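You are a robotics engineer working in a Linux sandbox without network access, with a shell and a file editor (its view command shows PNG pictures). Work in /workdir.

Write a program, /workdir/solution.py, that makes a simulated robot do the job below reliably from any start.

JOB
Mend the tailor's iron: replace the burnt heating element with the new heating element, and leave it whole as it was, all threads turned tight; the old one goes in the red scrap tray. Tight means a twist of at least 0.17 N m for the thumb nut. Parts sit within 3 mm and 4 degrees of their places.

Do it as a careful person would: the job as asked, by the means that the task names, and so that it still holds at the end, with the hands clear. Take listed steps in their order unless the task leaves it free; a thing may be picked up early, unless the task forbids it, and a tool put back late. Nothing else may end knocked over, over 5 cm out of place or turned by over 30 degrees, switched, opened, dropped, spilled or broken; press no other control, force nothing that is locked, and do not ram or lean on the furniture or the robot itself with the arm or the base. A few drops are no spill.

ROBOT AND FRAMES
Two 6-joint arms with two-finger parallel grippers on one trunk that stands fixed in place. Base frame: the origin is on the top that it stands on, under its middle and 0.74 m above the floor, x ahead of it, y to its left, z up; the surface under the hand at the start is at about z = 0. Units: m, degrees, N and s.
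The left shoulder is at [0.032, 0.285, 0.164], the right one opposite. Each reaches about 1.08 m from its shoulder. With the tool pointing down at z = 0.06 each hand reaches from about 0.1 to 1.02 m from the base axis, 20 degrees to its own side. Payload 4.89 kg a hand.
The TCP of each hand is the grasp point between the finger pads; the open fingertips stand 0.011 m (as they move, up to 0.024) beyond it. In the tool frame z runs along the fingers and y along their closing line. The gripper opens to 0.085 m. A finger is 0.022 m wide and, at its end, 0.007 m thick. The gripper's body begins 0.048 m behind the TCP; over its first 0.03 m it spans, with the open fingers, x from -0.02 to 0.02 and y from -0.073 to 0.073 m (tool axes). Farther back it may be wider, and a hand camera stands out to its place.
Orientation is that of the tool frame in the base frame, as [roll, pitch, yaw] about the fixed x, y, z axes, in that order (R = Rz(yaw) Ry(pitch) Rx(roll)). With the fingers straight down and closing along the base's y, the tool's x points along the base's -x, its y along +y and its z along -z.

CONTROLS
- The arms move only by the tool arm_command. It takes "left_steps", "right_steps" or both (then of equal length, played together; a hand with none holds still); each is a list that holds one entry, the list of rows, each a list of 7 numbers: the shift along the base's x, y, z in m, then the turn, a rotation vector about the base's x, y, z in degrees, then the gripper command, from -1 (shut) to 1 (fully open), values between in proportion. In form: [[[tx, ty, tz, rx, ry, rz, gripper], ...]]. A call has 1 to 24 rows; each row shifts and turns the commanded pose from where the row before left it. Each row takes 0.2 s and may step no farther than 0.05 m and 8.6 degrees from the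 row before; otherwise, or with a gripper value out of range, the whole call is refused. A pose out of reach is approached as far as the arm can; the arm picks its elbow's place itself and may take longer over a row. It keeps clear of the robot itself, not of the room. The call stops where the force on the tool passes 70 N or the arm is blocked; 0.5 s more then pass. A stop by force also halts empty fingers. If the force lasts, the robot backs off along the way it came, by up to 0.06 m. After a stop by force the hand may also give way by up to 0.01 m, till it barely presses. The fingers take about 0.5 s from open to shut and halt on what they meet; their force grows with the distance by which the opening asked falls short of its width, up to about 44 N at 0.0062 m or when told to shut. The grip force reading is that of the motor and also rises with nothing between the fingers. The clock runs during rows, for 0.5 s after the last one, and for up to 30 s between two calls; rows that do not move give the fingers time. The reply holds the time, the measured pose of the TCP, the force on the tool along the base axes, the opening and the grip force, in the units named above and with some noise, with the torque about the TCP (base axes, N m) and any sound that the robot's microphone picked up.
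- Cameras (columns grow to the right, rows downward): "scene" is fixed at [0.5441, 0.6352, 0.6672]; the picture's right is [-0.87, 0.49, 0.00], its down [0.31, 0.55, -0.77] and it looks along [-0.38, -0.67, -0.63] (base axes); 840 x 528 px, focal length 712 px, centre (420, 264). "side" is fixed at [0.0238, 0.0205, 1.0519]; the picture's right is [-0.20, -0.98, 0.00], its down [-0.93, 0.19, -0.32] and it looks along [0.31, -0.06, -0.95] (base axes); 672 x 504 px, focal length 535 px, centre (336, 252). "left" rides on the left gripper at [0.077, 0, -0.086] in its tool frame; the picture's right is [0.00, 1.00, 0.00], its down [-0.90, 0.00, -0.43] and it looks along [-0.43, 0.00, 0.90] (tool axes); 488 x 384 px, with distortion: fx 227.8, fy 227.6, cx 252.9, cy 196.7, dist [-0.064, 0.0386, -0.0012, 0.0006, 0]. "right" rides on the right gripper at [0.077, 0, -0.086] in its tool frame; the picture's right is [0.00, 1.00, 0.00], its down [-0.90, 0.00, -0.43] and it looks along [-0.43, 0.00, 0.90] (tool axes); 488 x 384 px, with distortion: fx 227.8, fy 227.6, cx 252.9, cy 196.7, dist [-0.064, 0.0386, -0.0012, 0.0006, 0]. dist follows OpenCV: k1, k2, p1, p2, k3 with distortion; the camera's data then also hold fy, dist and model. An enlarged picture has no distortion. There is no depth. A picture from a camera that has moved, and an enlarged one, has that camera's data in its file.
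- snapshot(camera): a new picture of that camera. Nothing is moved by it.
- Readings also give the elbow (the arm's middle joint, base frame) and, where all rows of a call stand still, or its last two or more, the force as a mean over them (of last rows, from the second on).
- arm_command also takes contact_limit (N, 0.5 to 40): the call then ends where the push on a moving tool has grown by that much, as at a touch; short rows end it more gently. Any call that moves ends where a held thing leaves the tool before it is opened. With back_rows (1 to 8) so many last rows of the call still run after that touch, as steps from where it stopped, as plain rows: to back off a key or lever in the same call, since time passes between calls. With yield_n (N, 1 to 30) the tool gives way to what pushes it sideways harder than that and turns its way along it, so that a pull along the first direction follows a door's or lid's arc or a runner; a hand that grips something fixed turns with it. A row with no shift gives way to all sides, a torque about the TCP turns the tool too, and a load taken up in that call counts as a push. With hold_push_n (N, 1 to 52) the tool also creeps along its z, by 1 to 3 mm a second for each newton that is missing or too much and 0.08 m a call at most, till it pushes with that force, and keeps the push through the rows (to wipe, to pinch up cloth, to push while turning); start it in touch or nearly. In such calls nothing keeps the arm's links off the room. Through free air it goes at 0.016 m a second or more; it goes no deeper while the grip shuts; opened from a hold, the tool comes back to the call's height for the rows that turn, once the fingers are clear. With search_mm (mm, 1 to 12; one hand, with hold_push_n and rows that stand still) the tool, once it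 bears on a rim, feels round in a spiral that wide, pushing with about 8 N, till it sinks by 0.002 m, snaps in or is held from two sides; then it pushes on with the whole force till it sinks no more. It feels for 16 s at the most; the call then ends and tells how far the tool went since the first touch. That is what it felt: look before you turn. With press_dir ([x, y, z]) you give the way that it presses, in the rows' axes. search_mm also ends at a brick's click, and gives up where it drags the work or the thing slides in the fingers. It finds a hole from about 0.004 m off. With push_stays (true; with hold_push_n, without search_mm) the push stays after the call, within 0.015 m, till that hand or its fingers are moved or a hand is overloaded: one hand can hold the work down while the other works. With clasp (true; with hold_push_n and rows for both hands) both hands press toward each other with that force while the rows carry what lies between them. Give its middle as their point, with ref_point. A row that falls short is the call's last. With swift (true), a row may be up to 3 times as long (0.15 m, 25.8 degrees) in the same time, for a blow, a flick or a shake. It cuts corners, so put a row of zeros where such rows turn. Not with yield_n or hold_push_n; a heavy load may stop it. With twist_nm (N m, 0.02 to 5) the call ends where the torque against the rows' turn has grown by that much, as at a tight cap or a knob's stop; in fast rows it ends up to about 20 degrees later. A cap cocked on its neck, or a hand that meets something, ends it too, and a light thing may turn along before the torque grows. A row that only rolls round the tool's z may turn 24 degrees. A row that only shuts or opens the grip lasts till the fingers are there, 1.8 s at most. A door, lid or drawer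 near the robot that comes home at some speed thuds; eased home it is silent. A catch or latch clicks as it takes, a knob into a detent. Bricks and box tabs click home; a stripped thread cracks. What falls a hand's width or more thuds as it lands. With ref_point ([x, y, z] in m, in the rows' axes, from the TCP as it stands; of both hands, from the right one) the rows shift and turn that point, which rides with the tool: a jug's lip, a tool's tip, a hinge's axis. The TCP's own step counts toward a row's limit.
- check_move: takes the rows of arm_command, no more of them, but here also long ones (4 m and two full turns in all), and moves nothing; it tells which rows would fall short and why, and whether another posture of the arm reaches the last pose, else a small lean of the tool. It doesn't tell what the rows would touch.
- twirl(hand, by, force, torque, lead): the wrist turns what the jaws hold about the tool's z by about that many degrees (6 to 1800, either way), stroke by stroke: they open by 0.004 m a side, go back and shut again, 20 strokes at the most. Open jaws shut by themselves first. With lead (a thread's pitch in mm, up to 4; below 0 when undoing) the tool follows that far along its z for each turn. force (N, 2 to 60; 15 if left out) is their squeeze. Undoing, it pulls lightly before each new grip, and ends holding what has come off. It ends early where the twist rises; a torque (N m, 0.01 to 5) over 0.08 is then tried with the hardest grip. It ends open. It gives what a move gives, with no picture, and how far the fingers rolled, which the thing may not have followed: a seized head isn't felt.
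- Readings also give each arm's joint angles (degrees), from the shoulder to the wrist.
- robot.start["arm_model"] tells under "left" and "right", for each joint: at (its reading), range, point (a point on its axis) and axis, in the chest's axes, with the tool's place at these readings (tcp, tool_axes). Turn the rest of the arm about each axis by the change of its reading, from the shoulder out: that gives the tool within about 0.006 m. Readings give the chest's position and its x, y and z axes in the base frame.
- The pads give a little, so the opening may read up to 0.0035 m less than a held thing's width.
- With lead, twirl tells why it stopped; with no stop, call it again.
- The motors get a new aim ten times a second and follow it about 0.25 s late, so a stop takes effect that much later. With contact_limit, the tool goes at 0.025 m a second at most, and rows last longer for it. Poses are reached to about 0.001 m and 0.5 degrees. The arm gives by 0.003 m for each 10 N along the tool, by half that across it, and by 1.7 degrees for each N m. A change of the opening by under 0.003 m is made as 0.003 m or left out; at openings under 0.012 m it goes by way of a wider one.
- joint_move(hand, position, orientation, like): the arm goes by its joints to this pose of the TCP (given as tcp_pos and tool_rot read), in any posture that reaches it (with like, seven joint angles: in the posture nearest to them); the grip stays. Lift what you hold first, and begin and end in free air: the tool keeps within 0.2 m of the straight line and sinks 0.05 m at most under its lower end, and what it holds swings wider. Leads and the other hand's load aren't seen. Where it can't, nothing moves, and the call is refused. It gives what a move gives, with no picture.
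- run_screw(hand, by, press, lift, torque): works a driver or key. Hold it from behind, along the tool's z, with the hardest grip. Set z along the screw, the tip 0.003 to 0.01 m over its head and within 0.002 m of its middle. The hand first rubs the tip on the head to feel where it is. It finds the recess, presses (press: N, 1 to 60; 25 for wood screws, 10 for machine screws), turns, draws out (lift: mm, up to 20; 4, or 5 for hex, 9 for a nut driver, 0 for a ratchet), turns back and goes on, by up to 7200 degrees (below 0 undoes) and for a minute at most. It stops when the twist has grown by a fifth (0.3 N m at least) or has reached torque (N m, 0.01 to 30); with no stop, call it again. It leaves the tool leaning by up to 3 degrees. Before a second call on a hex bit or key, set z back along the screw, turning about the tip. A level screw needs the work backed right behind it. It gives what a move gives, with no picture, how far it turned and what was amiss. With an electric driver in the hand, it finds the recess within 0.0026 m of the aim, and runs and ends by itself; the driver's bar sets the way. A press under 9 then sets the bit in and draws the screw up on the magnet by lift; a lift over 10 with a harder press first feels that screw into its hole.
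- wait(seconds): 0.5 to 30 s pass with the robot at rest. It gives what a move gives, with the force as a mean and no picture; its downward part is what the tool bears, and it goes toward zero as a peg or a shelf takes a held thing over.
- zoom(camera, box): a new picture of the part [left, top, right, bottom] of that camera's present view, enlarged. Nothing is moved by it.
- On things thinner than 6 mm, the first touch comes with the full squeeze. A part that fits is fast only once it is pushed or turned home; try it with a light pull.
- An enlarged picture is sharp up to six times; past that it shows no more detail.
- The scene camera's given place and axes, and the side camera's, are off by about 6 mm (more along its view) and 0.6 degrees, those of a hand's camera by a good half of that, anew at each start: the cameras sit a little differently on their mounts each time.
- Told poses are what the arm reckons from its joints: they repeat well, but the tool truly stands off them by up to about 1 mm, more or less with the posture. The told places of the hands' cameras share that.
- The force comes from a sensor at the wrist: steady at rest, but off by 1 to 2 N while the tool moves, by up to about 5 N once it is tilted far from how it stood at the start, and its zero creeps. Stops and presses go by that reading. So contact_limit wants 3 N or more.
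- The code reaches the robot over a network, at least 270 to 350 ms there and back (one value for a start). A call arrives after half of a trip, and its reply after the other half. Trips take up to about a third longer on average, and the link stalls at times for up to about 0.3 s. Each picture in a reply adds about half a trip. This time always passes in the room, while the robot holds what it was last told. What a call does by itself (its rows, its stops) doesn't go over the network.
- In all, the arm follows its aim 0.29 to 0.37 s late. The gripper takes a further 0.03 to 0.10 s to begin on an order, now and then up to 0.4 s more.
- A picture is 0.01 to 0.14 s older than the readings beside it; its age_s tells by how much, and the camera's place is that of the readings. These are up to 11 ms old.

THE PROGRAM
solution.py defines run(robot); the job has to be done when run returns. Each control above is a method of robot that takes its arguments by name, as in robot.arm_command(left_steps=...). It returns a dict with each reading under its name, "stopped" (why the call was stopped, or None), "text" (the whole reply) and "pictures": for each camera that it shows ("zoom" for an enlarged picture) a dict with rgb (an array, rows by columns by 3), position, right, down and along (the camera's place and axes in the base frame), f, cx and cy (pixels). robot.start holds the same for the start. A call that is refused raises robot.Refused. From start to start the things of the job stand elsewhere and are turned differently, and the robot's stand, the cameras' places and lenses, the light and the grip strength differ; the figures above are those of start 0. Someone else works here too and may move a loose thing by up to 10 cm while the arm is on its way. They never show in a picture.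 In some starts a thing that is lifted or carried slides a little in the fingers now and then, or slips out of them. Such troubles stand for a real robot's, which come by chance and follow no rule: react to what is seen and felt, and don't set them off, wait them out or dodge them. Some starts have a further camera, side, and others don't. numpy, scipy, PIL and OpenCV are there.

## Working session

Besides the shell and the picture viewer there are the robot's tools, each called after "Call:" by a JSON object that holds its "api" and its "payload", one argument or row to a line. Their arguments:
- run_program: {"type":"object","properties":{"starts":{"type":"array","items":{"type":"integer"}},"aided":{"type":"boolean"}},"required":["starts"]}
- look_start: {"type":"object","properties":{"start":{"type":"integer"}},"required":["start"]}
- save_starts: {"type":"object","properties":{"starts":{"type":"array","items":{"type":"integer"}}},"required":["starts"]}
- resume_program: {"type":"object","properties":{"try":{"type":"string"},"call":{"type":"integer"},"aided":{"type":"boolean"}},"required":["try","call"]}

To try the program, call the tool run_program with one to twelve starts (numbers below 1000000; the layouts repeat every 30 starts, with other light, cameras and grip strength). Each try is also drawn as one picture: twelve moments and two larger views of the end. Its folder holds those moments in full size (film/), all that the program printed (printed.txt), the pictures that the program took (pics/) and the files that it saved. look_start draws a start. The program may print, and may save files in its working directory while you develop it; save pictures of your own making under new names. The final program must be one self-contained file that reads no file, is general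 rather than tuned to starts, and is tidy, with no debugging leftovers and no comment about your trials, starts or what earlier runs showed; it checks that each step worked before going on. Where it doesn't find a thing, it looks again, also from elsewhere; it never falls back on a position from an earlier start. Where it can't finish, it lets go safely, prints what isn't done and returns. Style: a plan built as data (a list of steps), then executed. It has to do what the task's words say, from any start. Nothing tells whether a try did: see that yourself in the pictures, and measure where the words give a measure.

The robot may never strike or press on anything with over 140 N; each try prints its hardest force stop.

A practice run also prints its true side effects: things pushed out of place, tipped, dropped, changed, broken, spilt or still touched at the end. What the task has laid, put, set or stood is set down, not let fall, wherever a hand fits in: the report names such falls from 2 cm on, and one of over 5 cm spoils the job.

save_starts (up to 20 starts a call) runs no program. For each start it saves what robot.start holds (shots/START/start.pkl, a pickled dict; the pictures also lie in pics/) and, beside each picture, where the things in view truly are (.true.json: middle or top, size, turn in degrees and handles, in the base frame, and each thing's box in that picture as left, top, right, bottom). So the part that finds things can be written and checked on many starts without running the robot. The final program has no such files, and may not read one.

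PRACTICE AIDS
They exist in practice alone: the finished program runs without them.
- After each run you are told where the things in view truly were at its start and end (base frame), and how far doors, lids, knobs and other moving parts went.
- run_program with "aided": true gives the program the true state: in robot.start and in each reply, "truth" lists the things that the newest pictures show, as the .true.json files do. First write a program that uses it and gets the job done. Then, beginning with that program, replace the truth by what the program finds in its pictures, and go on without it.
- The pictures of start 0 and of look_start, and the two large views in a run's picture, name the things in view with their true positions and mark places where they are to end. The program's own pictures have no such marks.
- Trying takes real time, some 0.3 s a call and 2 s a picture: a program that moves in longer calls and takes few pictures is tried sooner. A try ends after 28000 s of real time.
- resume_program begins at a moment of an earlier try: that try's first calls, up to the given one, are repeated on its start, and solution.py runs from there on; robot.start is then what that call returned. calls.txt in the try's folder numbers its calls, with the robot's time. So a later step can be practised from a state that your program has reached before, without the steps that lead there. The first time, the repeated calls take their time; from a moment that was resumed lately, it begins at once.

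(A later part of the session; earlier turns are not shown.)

```bash
cd /workdir && ls -la . src my && wc -l src/*.py && cat my/build.sh
```

```text
.:
total 96
drwxr-xr-x  9 agent agent  4096 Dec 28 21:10 .
drwxr-xr-x 22 root  root   4096 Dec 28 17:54 ..
drwxr-xr-x 20 agent agent  4096 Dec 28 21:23 data
drwxr-xr-x  2 agent agent  4096 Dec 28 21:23 my
drwxr-xr-x  2 agent agent  4096 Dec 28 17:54 pics
drwxr-xr-x 39 agent agent  4096 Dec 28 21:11 runs
drwxr-xr-x 36 agent agent  4096 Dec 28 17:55 shots
-rw-r--r--  1 agent agent 49987 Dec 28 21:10 solution.py
drwxr-xr-x  2 agent agent  4096 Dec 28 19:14 src
drwxr-xr-x  3 agent agent  4096 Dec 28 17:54 start0

my:
total 13808
drwxr-xr-x 2 agent agent    4096 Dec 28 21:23 .
drwxr-xr-x 9 agent agent    4096 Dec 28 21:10 ..
-rw-r--r-- 1 agent agent 1259169 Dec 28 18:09 a.png
-rw-r--r-- 1 agent agent 2308825 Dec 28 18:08 b.png
-rwxr-xr-x 1 agent agent     255 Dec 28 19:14 build.sh
-rw-r--r-- 1 agent agent    1749 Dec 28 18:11 cal0.py
-rw-r--r-- 1 agent agent    1393 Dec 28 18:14 cal1.py
-rw-r--r-- 1 agent agent    4253 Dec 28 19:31 debug.py
-rw-r--r-- 1 agent agent    1063 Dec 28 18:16 det1.py
-rw-r--r-- 1 agent agent     643 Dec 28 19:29 det2.py
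-rw-r--r-- 1 agent agent     467 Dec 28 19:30 det3.py
-rw-r--r-- 1 agent agent    2022 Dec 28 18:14 dev.py
-rw-r--r-- 1 agent agent    2208 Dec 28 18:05 e.py
-rw-r--r-- 1 agent agent     986 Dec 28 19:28 e1.py
-rw-r--r-- 1 agent agent     626 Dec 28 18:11 ext1.py
-rw-r--r-- 1 agent agent     537 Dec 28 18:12 ext2.py
-rw-r--r-- 1 agent agent    1567 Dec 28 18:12 ext3.py
-rw-r--r-- 1 agent agent    1400 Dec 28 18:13 ext4.py
-rw-r--r-- 1 agent agent     415 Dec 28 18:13 ext5.py
-rw-r--r-- 1 agent agent     256 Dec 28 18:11 g0I.npy
-rw-r--r-- 1 agent agent     248 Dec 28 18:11 g0fix.npy
-rwxr-xr-x 1 agent agent     218 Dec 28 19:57 keep.sh
-rw-r--r-- 1 agent agent    3892 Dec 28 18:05 lib0.py
-rw-r--r-- 1 agent agent     415 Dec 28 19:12 mask.py
-rw-r--r-- 1 agent agent     545 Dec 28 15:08 mont.py
-rw-r--r-- 1 agent agent    1333 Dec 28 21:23 pic.py
-rwxr-xr-x 1 agent agent     557 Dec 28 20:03 resume.sh
-rw-r--r-- 1 agent agent 4197690 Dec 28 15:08 scene_a.png
-rw-r--r-- 1 agent agent 3554905 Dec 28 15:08 side_a.png
-rw-r--r-- 1 agent agent 2691092 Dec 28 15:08 side_b.png
-rw-r--r-- 1 agent agent     845 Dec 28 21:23 t1.py
-rw-r--r-- 1 agent agent     872 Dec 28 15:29 tab.py
-rw-r--r-- 1 agent agent    1081 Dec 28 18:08 vt.py

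src:
total 72
drwxr-xr-x 2 agent agent 4096 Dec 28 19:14 .
drwxr-xr-x 9 agent agent 4096 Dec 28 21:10 ..
-rw-r--r-- 1 agent agent 3136 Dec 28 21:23 a_geom.py
-rw-r--r-- 1 agent agent 7134 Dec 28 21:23 b_fit.py
-rw-r--r-- 1 agent agent 3781 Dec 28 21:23 c_curves.py
-rw-r--r-- 1 agent agent 5527 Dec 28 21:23 d_parts.py
-rw-r--r-- 1 agent agent 7430 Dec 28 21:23 e_find.py
-rw-r--r-- 1 agent agent 6018 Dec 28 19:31 f_hand.py
-rw-r--r-- 1 agent agent 5790 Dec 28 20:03 g_bench.py
-rw-r--r-- 1 agent agent 5461 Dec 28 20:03 h_nuts.py
-rw-r--r-- 1 agent agent 5639 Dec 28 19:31 i_steps.py
  105 src/a_geom.py
  142 src/b_fit.py
   86 src/c_curves.py
  130 src/d_parts.py
  145 src/e_find.py
  121 src/f_hand.py
  153 src/g_bench.py
  125 src/h_nuts.py
  148 src/i_steps.py
 1155 total
#!/bin/bash
# build.sh final | dev [extra.py]
cd /workdir
if [ "$1" = final ]; then cat src/*.py > solution.py; else cat src/*.py my/debug.py $2 > solution.py; fi
python3 -c "import ast;ast.parse(open('/workdir/solution.py').read())" && wc -l solution.py
```

```bash
cd /workdir && cat src/a_geom.py src/b_fit.py src/c_curves.py
```

```text
"""Mends the tailor's iron: takes it apart, swaps the heating element and screws it together again.

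Parts are found by laying edge models on the pictures of the hands' cameras, which are first
calibrated on the iron itself. PLAN lists the steps. Each step begins by finding its part, wherever
that lies, and ends by checking its result, so a step that goes wrong is simply taken again.
"""
from contextlib import suppress
from dataclasses import dataclass, field, replace
from functools import cache
from itertools import combinations_with_replacement, product
from typing import Callable

import cv2
import numpy as np
from scipy.spatial.transform import Rotation

MM = 0.001
X, Y, Z = np.eye(3)
ORIGIN = np.zeros(3)
OPEN = 0.085


# ------------------------------------------------------------------ poses (4 x 4 matrices)

def pose(position=ORIGIN, turn=ORIGIN):
    """The pose at a position, turned by a rotation vector in degrees."""
    matrix = np.eye(4)
    matrix[:3, :3] = Rotation.from_rotvec(np.array(turn, float), degrees=True).as_matrix()
    matrix[:3, 3] = position
    return matrix


def level(position, yaw):
    return pose(position, yaw * Z)


def tool_down(position, yaw, lean=0.0):
    """A tool that points down, its camera toward the yaw, its fingers leaning toward the camera."""
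    return level(position, yaw) @ pose(turn=180 * X) @ pose(turn=lean * Y)


def inverse(matrix):
    return np.linalg.inv(matrix)


def carry(matrix, points):
    return np.asarray(points, float) @ matrix[:3, :3].T + matrix[:3, 3]


def shifted(matrix, shift):
    return pose(shift) @ matrix


def at_height(matrix, height):
    return shifted(matrix, (height - matrix[2, 3]) * Z)


def backed(tool, distance):
    return tool @ pose(-distance * Z)


def turn_between(start, end):
    return Rotation.from_matrix(end[:3, :3] @ start[:3, :3].T).as_rotvec(degrees=True)


def gap(first, second):
    """How far two poses lie apart, in metres and in degrees."""
    return np.linalg.norm(first[:3, 3] - second[:3, 3]), np.linalg.norm(turn_between(first, second))


def flat_gap(first, second):
    """How far two poses lie apart as seen from above."""
    return np.linalg.norm((first - second)[:2, 3])


def yaw_of(matrix):
    return np.degrees(np.arctan2(matrix[1, 0], matrix[0, 0]))


def tilt_of(matrix):
    return np.degrees(np.arccos(np.clip(matrix[2, 2], -1, 1)))


def heading(yaw):
    return np.array([np.cos(np.radians(yaw)), np.sin(np.radians(yaw)), 0.0])


def wrap(angle):
    return (angle + 180) % 360 - 180


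def unit(vectors):
    return vectors / np.maximum(np.linalg.norm(vectors, axis=-1, keepdims=True), 1e-12)


def blend(start, end, share):
    turned = pose(turn=share * turn_between(start, end)) @ shifted(start, -start[:3, 3])
    return shifted(turned, start[:3, 3] + share * (end - start)[:3, 3])


def nearest_on(way, place):
    """The pose on a way of poses that lies nearest to a pose."""
    poses = [blend(start, end, share) for start, end in zip(way, way[1:])
             for share in np.linspace(0, 1, 21)]
    return min(poses, key=lambda other: np.dot(gap(other, place), (1, 0.2 * MM)))


# ------------------------------------------------------------------ pictures and edge fitting

class View:
    """An undistorted picture of a hand's camera, with its colour gradients."""

    def __init__(self, picture, lens_fix, opening, table_colour=None):
        self.told = camera_pose(picture)
        self.camera = self.told @ lens_fix
        self.focal = picture["f"]
        self.centre = np.array([picture["cx"], picture["cy"]]) - 0.5
        self.opening = opening
        self.rgb = np.asarray(picture["rgb"], np.float32)
        self.size = np.array(self.rgb.shape[1::-1])
        self.smooth = cv2.GaussianBlur(np.sqrt(self.rgb + 10), (0, 0), 0.7)
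        self.slopes = slopes_of(self.smooth)
        self.grain = max(np.median(np.linalg.norm(self.slopes[0], axis=2)), 0.02)
        self.table_colour = table_colour
        if table_colour is None:
            self.table_colour = np.median(self.rgb[:self.size[1] * 2 // 3], axis=(0, 1)) + 1

    def pixels(self, points):
        """Where points given in the camera's frame show."""
        return self.centre + self.focal * points[..., :2] / np.maximum(points[..., 2:], 1e-4)

    def project(self, points):
        return self.pixels(carry(inverse(self.camera), points))

    def shows(self, pixels):
        """Which pixels lie in the picture and are not taken up by the hand's own fingers."""
        inside = np.all((pixels > 2) & (pixels < self.size - 3), axis=-1)
        across, down = np.moveaxis((pixels - self.centre) / self.focal, -1, 0)
        across, half = np.abs(across), self.opening / 2
        tips = 0.06 + 41 * half ** 2
        outer = 7.6 * half + 0.15 + 0.6 * (down - tips) + 2.0 * np.maximum(down - 0.33, 0)
        fingers = (down > tips) & (across < outer) & (across > 7.3 * half - 0.005)
        return inside & ~fingers & (down < 0.62)

    def tinted(self, tint, points):
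        """Which points of a grid show with a colour that, against the table's, passes the test."""
        pixels = self.project(points)
        return tint(sample(self.rgb, pixels) / self.table_colour) & self.shows(pixels)

    def nearest_edges(self, pixels, normals, signs, reach):
        """Per pixel: the offset along its normal to the best edge within reach, and its merit."""
        offsets = np.arange(-np.ceil(2 * reach) - 1, np.ceil(2 * reach) + 2) / 2
        grid = pixels[:, None] + offsets[None, :, None] * normals[:, None]
        slopes = [sample(slope, grid) for slope in self.slopes]
        strength, merit, rising = edginess(slopes, normals.T[..., None, None], self.grain)
        merit = (merit * (rising * signs[:, None] >= 0))[:, 1:-1]
        before, here, after = strength[:, :-2], strength[:, 1:-1], strength[:, 2:]
        merit *= (here >= before) & (here > after)
        best = np.argmax(merit * np.exp(-(offsets[1:-1] / reach) ** 2), axis=1)
        rows = np.arange(len(best))
        before, here, after, merit = (values[rows, best] for values in (before, here, after, merit))
        fine = 0.25 * (after - before) / np.maximum(2 * here - before - after, 1e-6)
        return offsets[best + 1] + np.clip(fine, -0.25, 0.25), merit


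def camera_pose(picture):
    matrix = pose(picture["position"])
    axes = np.stack([picture["right"], picture["down"], picture["along"]], axis=1)
    matrix[:3, :3] = Rotation.from_matrix(axes).as_matrix()
    return matrix


def sample(image, pixels):
    grid = np.clip(pixels, -1e4, 1e4).astype(np.float32)
    return cv2.remap(image, grid[..., 0], grid[..., 1], cv2.INTER_LINEAR,
                     borderMode=cv2.BORDER_REPLICATE)


def slopes_of(image):
    return [cv2.Sobel(image, cv2.CV_32F, *axis) / 8 for axis in ((1, 0), (0, 1))]


def edginess(slopes, normal, grain):
    """The colour slope along a normal, how clearly it is an edge (0 to 1), and if it brightens."""
    across = slopes[0] * normal[0] + slopes[1] * normal[1]
    along = slopes[1] * normal[0] - slopes[0] * normal[1]
    strength = np.linalg.norm(across, axis=2)
    clear = np.maximum(strength - 1.2 * np.linalg.norm(along, axis=2) - grain, 0)
    return strength, clear / (clear + 6 * grain), np.sign(across.sum(axis=2))


def match(view, model, placing, reach):
    """Pairs the model's visible edge points with edges of the picture."""
    edges = model(inverse(placing)[:3, 3])
    points = carry(placing, edges[:, :3])
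    pixels = view.pixels(points)
    ahead = unit(view.pixels(points + 1e-4 * edges[:, 3:6] @ placing[:3, :3].T) - pixels)
    seen = view.shows(pixels) & (points[:, 2] > 0.02)
    if seen.sum() < 8:
        return edges[:0, :3], pixels[:0], pixels[:0], np.zeros(0)
    normals = np.stack([ahead[seen, 1], -ahead[seen, 0]], axis=1)
    reach = np.clip(reach * view.focal / np.median(points[seen, 2]), 1.5, 40)
    offsets, merit = view.nearest_edges(pixels[seen], normals, edges[seen, 6], reach)
    return edges[seen, :3], pixels[seen] + offsets[:, None] * normals, normals, merit


def fit(terms, spread, reach):
    """Finds the parameters that lay edge models on the pictures' edges.

    A term is (view, model, placing): model(eye) lists edge points, and placing(parameters) is the
    model's pose in the camera's frame. spread tells how far each parameter may lie from zero.
    Returns the parameters and the share of the edge points that found their edge.
    """
    spread = np.array(spread, float)
    scaled = np.zeros(len(spread))
    identity = np.eye(len(spread))

    def misses(values, pairs):
        return np.concatenate([
            np.sum((view.pixels(carry(placing(values * spread), points)) - found) * normals, axis=1)
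            for (view, _, placing), (points, found, normals, _) in zip(terms, pairs)])

    for near in np.geomspace(reach, 0.5 * MM, 9):
        pairs = [match(view, model, placing(scaled * spread), near) for view, model, placing in terms]
        merit = np.concatenate([pair[3] for pair in pairs])
        if np.count_nonzero(merit) < 12:
            return scaled * spread, 0.0
        miss = misses(scaled, pairs)
        slopes = np.stack([misses(scaled + row / 1e3, pairs) - miss for row in identity], axis=1) * 1e3
        step = np.zeros(len(spread))
        for _ in range(6):
            rest = miss + slopes @ step
            scale = max(0.4, 2.5 * np.median(np.abs(rest[merit > 0])))
            weighted = slopes.T * (merit / (1 + (rest / scale) ** 2) ** 2 / (2 * scale) ** 2)
            step = -np.linalg.solve(weighted @ slopes + identity, weighted @ miss + scaled)
        scaled += step
    sharp = np.concatenate([np.full(len(pair[3]), max(0.7, view.focal / 450))
                            for (view, _, _), pair in zip(terms, pairs)])
    return scaled * spread, float(np.mean((np.abs(rest) < sharp) * np.minimum(3 * merit, 1)))


def fit_pose(views, model, guess, spread, reach):
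    """Refines a pose; spread gives the shifts along its own axes (m), then the turns (degrees)."""
    terms = [(view, model, lambda p, seen=inverse(view.camera) @ guess: seen @ pose(p[:3], p[3:]))
             for view in views]
    values, score = fit(terms, spread, reach)
    return guess @ pose(values[:3], values[3:]), score

# ------------------------------------------------------------------ edge models of the parts
# A model lists rows of (point, tangent, sign) for an eye in the part's frame. Outlines run
# anticlockwise; sign is 1 where the inside is the brighter, -1 where the darker, else 0.

def polyline(corners, spacing=2.0, sign=0, closed=False):
    """Edge points along corners given in millimetres."""
    corners = np.array(corners, float)
    if closed:
        corners = np.vstack([corners, corners[:1]])
    legs = np.diff(corners, axis=0)
    ends = np.cumsum(np.linalg.norm(legs, axis=1))
    count = max(round(ends[-1] / spacing), 1)
    places = (np.arange(count) + 0.5) * ends[-1] / count
    leg = np.searchsorted(ends, places)
    tangents = unit(legs)[leg]
    points = corners[leg + 1] - (ends[leg] - places)[:, None] * tangents
    return np.column_stack([points * MM, tangents, np.full(count, sign)])


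def ring(x, z, radius, count=24, sign=0):
    angles = np.arange(count) * 2 * np.pi / count
    cos, sin = np.cos(angles), np.sin(angles)
    points = np.column_stack([x + radius * cos, radius * sin, np.full(count, z)])
    return np.column_stack([points * MM, -sin, cos, np.zeros(count), np.full(count, sign)])


def rectangle(x0, x1, half, z, spacing=2.0, sign=0):
    return polyline([(x0, -half, z), (x1, -half, z), (x1, half, z), (x0, half, z)], spacing, sign, True)


def mirrored(stations, z, spacing=2.0, sign=0):
    """The outline through (x, half width) stations from heel to tip."""
    side = [(x, -half, z) for x, half in stations]
    return polyline(side + [(x, -y, z) for x, y, _ in side[::-1]], spacing, sign, True)


def faces(edges, eye):
    """Which points of an outline have their outer wall turned toward the eye."""
    return np.sum(np.cross(edges[:, 3:6], Z) * (eye - edges[:, :3]), axis=1) > 0


def widened(outline, outward, upward):
    edges = outline.copy()
    edges[:, :3] += (outward * np.cross(edges[:, 3:6], Z) + upward * Z) * MM
    return edges


def moved(model, shift, eye):
    edges = model(eye - np.array(shift) * MM)
    edges[:, :3] += np.array(shift) * MM
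    return edges


def clear_of(edges, eye, low, high):
    """The edge points that a box (corners in millimetres) does not hide from the eye."""
    rays = eye - edges[:, :3]
    rays[np.abs(rays) < 1e-9] = 1e-9
    first, second = ((np.array(corner) * MM - edges[:, :3]) / rays for corner in (low, high))
    enter, leave = np.minimum(first, second).max(axis=1), np.maximum(first, second).min(axis=1)
    return edges[(enter > leave) | (leave < 0)]


def flanks(start, end, radius, eye, spacing=2.0):
    """The two contour lines of a cylinder between two points given in millimetres."""
    start, end = np.array(start, float), np.array(end, float)
    axis = unit(end - start)
    away = eye / MM - start
    away -= axis * (away @ axis)
    near = min(radius / max(np.linalg.norm(away), 1e-6), 1.0)
    sideways = np.sqrt(1 - near ** 2) * np.cross(axis, unit(away))
    offsets = [radius * (near * unit(away) + side * sideways) for side in (1, -1)]
    return np.vstack([polyline([start + offset, end + offset], spacing) for offset in offsets])



def drum(low, high, radius, count, sign, eye):
    """The outer contour of a cylinder about z."""
    rims = ring(0, low, radius, count), ring(0, high, radius, count)
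    caps_show = eye[2] < low * MM, eye[2] > high * MM
    edges = np.vstack([*(rim[faces(rim, eye) != shows] for rim, shows in zip(rims, caps_show)),
                       flanks((0, 0, low), (0, 0, high), radius, eye, 2 * np.pi * radius / count)])
    inward = (low + high) / 2 * MM * Z - edges[:, :3]
    winding = np.sum(np.cross(edges[:, 3:6], inward) * (eye - edges[:, :3]), axis=1)
    edges[:, 6] = sign * np.sign(winding)
    return edges
```

```bash
cd /workdir && cat src/d_parts.py src/e_find.py
```

```text
# The parts' frames: x toward the iron's tip, z up from the underside, the origin midway between
# the two holes. Sizes are in millimetres, outlines as (x, half width).
STUD_X = 94.05
PLATE = [(-104.1, 45.0), (-80, 47.1), (-55, 48.5), (-27, 49.05), (-15, 48.85), (0, 47.95),
         (15, 46.3), (30, 43.65), (45, 40.25), (60, 35.8), (75, 30.3), (90, 23.8), (103.3, 17.2),
         (115, 7.6), (124, 1.6), (134.6, 1.6)]
SOLE = [(-111.4, 53.5), (-85, 55.8), (-55, 57.05), (-25, 57.6), (0, 56.6), (15, 55), (30, 52.6),
        (45, 49.2), (60, 45), (75, 39.8), (90, 33.3), (105, 26), (120, 17.6), (148.2, 0.3)]


def holes(z, radius, sign=0):
    return np.vstack([ring(x, z, radius, 20, sign) for x in (-STUD_X, STUD_X)])


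def nut_edges(eye):
    """A dark knurled drum on a thinner brass foot."""
    knurl, foot = drum(4.3, 17.6, 11.55, 48, -1, eye), drum(0, 4, 7.7, 32, 0, eye)
    if eye[2] > 4.3 * MM:
        share = (4.3 * MM - foot[:, 2:3]) / (eye[2] - foot[:, 2:3])
        sight = foot[:, :3] + share * (eye - foot[:, :3])
        foot = foot[np.linalg.norm(sight[:, :2], axis=1) > 12 * MM]
    upward = unit(eye - 9 * MM * Z)[2]
    bore = ring(0, 18, 3.3, 14, -1) if upward > 0 else ring(0, 0, 3.3, 14, 1)
    return np.vstack([knurl, foot, bore] if abs(upward) > 0.3 else [knurl, foot])


def stud_edges(eye):
    """The end of a stud; z counts from the hood's deck."""
    return np.vstack([ring(0, 12, 2, 20), flanks((0, 0, 2), (0, 0, 10), 3, eye, 0.7)])


def element_edges(eye):
    plate = np.vstack([mirrored(PLATE, 4, 2.5), holes(4, 3.75)])
    block = rectangle(-17.7, 17.7, 10.7, 22)
    discs = [ring(x, 24, 3.5, 14) for x in (-9, 9)]
    return np.vstack([clear_of(plate, eye, (-18, -11, 5), (18, 11, 24)), block, *discs])


def hood_edges(eye):
    deck = mirrored(PLATE, 36, 2.5)
    bevel = widened(deck[deck[:, 0] < 0.1], 3, -2)
    shell = np.vstack([deck, bevel, holes(36, 3.9)])
    pins = [flanks((-127, y, 18), (-119, y, 18), 2, eye, 1) for y in (-9.5, 9.5)]
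    below = clear_of(np.vstack(pins), eye, (-117, -47, 0), (100, 47, 36))
    return np.vstack([clear_of(np.vstack([shell, below]), eye, (-60, -14, 37), (60, 14, 99)),
                      flanks((-42, 0, 85), (42, 0, 85), 13.7, eye)])


def closed_iron_edges(eye):
    """The hood with both nuts on it."""
    edges = hood_edges(eye)
    for x in (-STUD_X, STUD_X):
        edges = clear_of(edges, eye, (x - 12, -12, 35), (x + 12, 12, 54))
    nuts = [moved(nut_edges, (x, 0, 36), eye) for x in (-STUD_X, STUD_X)]
    return np.vstack([edges, clear_of(np.vstack(nuts), eye, (-60, -14, 37), (60, 14, 99))])


def sole_edges(eye):
    """The soleplate with its studs; z counts from its top."""
    studs = [flanks((x, 0, 38), (x, 0, 46), 3, eye, 1) for x in (-STUD_X, STUD_X)]
    return np.vstack([mirrored(SOLE, 0, 5), holes(48, 2), *studs])


def is_red(colour):
    red, green, blue = np.moveaxis(colour, -1, 0)
    return (red > 1.3 * green) & (red - green > 2.5 * (green - blue))


def is_pale(colour):
    return colour.min(axis=-1) > 0.85


def is_dark(colour):
    return colour.max(axis=-1) < 0.75


def is_brown(colour):
    return (colour[..., 2] < 0.95) & (colour[..., 0] > 1.1 * colour[..., 2])


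def is_brass(colour):
    return colour[..., :2].min(axis=-1) > 1.8 * colour[..., 2]


@dataclass(frozen=True)
class Part:
    name: str
    edges: Callable          # its edge model
    tint: Callable           # true for the colour, against the table's, that it has at the spots
    spots: np.ndarray
    radius: float
    spread: tuple            # how far a guess may be off: three shifts, three turns
    least_score: float       # the share of its edges that a picture has to show
    lyings: tuple            # groups of the poses, about the origin, in which it is looked for


def spots(xs, ys, z):
    return np.array([(x, y, z) for x in xs for y in ys]) * MM


def lyings(heights, tilts=(ORIGIN,), step=3, middle=0.0):
    """Poses with the part's middle at the heights, tilted by the turns, at yaws a step apart."""
    return [level(height * Z, yaw) @ pose(turn=tilt) @ pose(-middle * Z)
            for height, tilt, yaw in product(heights, tilts, range(0, 360, step))]


SOLE_TOP, BOARD_TOP, TRAY_FLOOR = 0.026, 0.012, 0.004
DECK, STUD_TOP = 0.036, 0.048                  # above the soleplate's top
NUT_MIDDLE = 9 * MM

LEVEL = (5 * MM, 5 * MM, 2 * MM, 0.3, 0.3, 3)
LOOSE = (5 * MM, 5 * MM, 6 * MM, 6, 4, 3)
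UPRIGHT = (5 * MM, 5 * MM, 0, 0, 0, 0)
HANDLE_SPOTS = spots((-40, -20, 0, 20, 40), (-6, 6), 95)
PLATE_SPOTS = np.vstack([spots((-90, -80), (-30, -15, 15, 30), 4), spots((-60, -45, 45, 60), [0], 4)])
FLAT_LYINGS = (lyings((0.006, 0.028, 0.05, 0.074)),
               lyings((0.025, 0.055), (14 * Y, -14 * Y, 25 * X, -25 * X)))
NUT_LYINGS = tuple(
    lyings(np.array([0, BOARD_TOP, SOLE_TOP + DECK]) + middle * MM, [tilt * Y], step, NUT_MIDDLE)
    for tilt, middle, step in ((0, 9, 360), (180, 9, 360), (90, 11, 15), (40, 13, 30), (140, 14, 30)))

CLOSED_IRON = Part("iron", closed_iron_edges, is_red, HANDLE_SPOTS, 0.15, LEVEL, 0.42,
                   (lyings([SOLE_TOP]),))
HOOD = Part("hood", hood_edges, is_red, HANDLE_SPOTS, 0.15, LOOSE, 0.4, FLAT_LYINGS)
NEW = Part("new element", element_edges, is_pale, PLATE_SPOTS, 0.14, LOOSE, 0.5, FLAT_LYINGS)
BURNT = Part("burnt element", element_edges, is_brown, PLATE_SPOTS, 0.14, LOOSE, 0.5, FLAT_LYINGS)
NUT = Part("thumb nut", nut_edges, is_dark, ring(0, 11, 9.5, 8)[:, :3], 0.02,
           (5 * MM, 5 * MM, 5 * MM, 12, 12, 0), 0.45, NUT_LYINGS)


# ------------------------------------------------------------------ finding parts in pictures

def square_grid(centre, cell, half):
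    steps = np.arange(-half, half + 1) * cell
    return np.stack([*np.meshgrid(centre[0] + steps, centre[1] + steps),
                     np.zeros((len(steps),) * 2)], axis=-1)


class Chart:
    """A picture laid out on level layers around a point, for trying a part's poses all over it."""

    def __init__(self, view, part, near, radius):
        self.view, self.part = view, part
        self.cell = 1.25 * MM if part.radius < 0.05 else 2.5 * MM
        self.layer = 4 * self.cell
        self.free, self.rim = int(radius / self.cell) + 1, int(part.radius / self.cell) + 20
        self.grid = square_grid(near, self.cell, self.free + self.rim)
        self.eye = view.camera[:3, 3] - near * (X + Y)
        self.smooth = cv2.GaussianBlur(view.smooth, (0, 0), 0.4 * self.cell * view.focal / self.eye[2])
        self.maps = cache(self.layer_maps)

    def layer_maps(self, layer):
        """How well each cell suits the part's colour, and an edge of each heading and sign."""
        points = self.grid + layer * self.layer * Z
        pixels = self.view.project(points)
        slopes, shows = slopes_of(sample(self.smooth, pixels)), self.view.shows(pixels)
        maps = {}
        for sector in range(8):
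            _, merit, rising = edginess(slopes, heading(22.5 * sector), 0.05)
            outer, inner = (cv2.dilate((merit * (rising == way) * shows).astype(np.float32),
                                       np.ones((3, 3))) for way in (1, -1))
            maps[sector, -1] = maps[sector + 8, 1] = outer
            maps[sector, 1] = maps[sector + 8, -1] = inner
            maps[sector, 0] = maps[sector + 8, 0] = np.maximum(outer, inner)
        clutter = np.mean([maps[sector, 0] for sector in range(8)], axis=0)
        maps = {key: found - 0.7 * clutter for key, found in maps.items()}
        return maps | {"colour": self.view.tinted(self.part.tint, points).astype(np.float32)}

    def mean_over(self, points, keys):
        """For each shift of the points, the mean of what their maps hold under them."""
        layers = np.rint(points[:, 2:] / self.layer)
        rays = self.eye - points
        flat = points + rays * (layers * self.layer - points[:, 2:]) / rays[:, 2:]
        cells = np.clip(self.rim + np.rint(flat[:, :2] / self.cell).astype(int), 0, 2 * self.rim)
        size = 2 * self.free + 1
        return sum(self.maps(layer)[key][row:row + size, column:column + size]
                   for layer, key, (column, row) in zip(layers[:, 0], keys, cells)) / len(points)

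    def suits(self, lying):
        edges = self.part.edges(carry(inverse(lying), self.eye))
        edges = edges[::len(edges) // 100 + 1]
        points, ahead = carry(lying, edges[:, :3]), edges[:, 3:6] @ lying[:3, :3].T
        rays = self.eye - points
        ahead -= rays * ahead[:, 2:] / rays[:, 2:]
        sectors = np.rint((np.degrees(np.arctan2(ahead[:, 1], ahead[:, 0])) - 90) / 22.5) % 16
        colour = self.mean_over(carry(lying, self.part.spots), ["colour"] * len(self.part.spots))
        return self.mean_over(points, zip(sectors, edges[:, 6])) * np.minimum(colour, 0.6)

    def candidates(self, count):
        """For each group of the part's lyings, the poses that best suit the picture."""
        for group in self.part.lyings:
            best, which = np.zeros((2, 2 * self.free + 1, 2 * self.free + 1), np.float32)
            for index, lying in enumerate(group):
                score = self.suits(lying)
                which[score > best] = index
                best = np.maximum(best, score)
            for _ in range(count):
                row, column = np.unravel_index(best.argmax(), best.shape)
                if best[row, column] > 0:
                    shift = self.grid[self.rim + row, self.rim + column]
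                    yield shifted(group[int(which[row, column])], shift)
                cv2.circle(best, (int(column), int(row)), 4, 0, -1)


def best_of(fits):
    return max(fits, key=lambda result: result[1])


def refine(views, part, guess, spread, drops=(0,)):
    """The best fit of the part from the guess and from places beside and below it, with its score."""
    starts = [shifted(guess, -drop * Z) @ pose(3 * MM * way)
              for drop in drops for way in (ORIGIN, X, -X, Y, -Y)]
    return best_of(fit_pose(views, part.edges, start, spread, 5 * MM) for start in starts)


def is_shown(view, part, place, score):
    """Whether a fit is good and rests on enough of the part."""
    edges = part.edges(carry(inverse(place), view.camera[:3, 3]))
    seen = view.shows(view.project(carry(place, edges[:, :3]))).mean()
    return score >= part.least_score and seen >= 0.3


def has_colour(view, part, place):
    points = carry(place, part.spots)[None]
    return view.tinted(part.tint, points).sum() >= 0.5 * max(view.shows(view.project(points)).sum(), 1)


def locate(view, part, near, radius):
    """The places within a radius of a point at which the part seems to lie, the likeliest first."""
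    fits = [fit_pose([view], part.edges, guess, part.spread, 8 * MM)
            for guess in Chart(view, part, near, radius).candidates(6)]
    places = []
    for place, score in sorted(fits, key=lambda result: -result[1]):
        if (is_shown(view, part, place, score) and has_colour(view, part, place)
                and all(flat_gap(place, other) > 0.025 for other in places)):
            places.append(refine([view], part, place, part.spread)[0])
    return places


def identify(views, part, guess):
    """The pose of a part that lies near the guess in whatever way, from two pictures, or None."""
    guesses = [guess]
    for view in views:
        for lying in Chart(view, part, guess[:3, 3], 0.025).candidates(1):
            ray = unit(view.camera[:3, 3] - lying[:3, 3])
            guesses += [shifted(lying, step * ray) for step in (-8 * MM, 0, 8 * MM)]
    fits = [fit_pose(views, part.edges, start, part.spread, 6 * MM) for start in guesses]
    fits = [result for result in fits if part is not NUT or not has_brass_top(views, result[0])]
    if not fits:
        return None
    place, score = refine(views, part, best_of(fits)[0], part.spread)
    return place if all(is_shown(view, part, place, score) for view in views) else None


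def has_brass_top(views, place):
    """Whether a nut that seems upright shows its foot, and so lies upside down."""
    points = carry(place, ring(0, 18, 5.5, 12)[None, :, :3])
    return tilt_of(place) < 45 and np.mean([view.tinted(is_brass, points) for view in views]) > 0.3


def locate_tray(view, near):
    """The pose of the red tray, its x along its length, or None. A part may lie across it."""
    cell = 1.5 * MM
    grid = square_grid(near, cell, 260)
    red = view.tinted(is_red, grid + 0.027 * Z).astype(np.uint8)
    red = cv2.morphologyEx(red, cv2.MORPH_OPEN, np.ones((3, 3)))
    patches = cv2.findContours(red, cv2.RETR_EXTERNAL, cv2.CHAIN_APPROX_SIMPLE)[0]
    patches = sorted(patches, key=cv2.contourArea, reverse=True)[:4]
    for pair in combinations_with_replacement(patches, 2):
        centre, sides, angle = cv2.minAreaRect(np.vstack(pair))
        if np.allclose(np.sort(sides) * cell, (0.15, 0.29), atol=0.018):
            return level(grid[0, 0] + (*(np.array(centre) * cell), 0), angle + 90 * (sides[1] > sides[0]))
    return None
```

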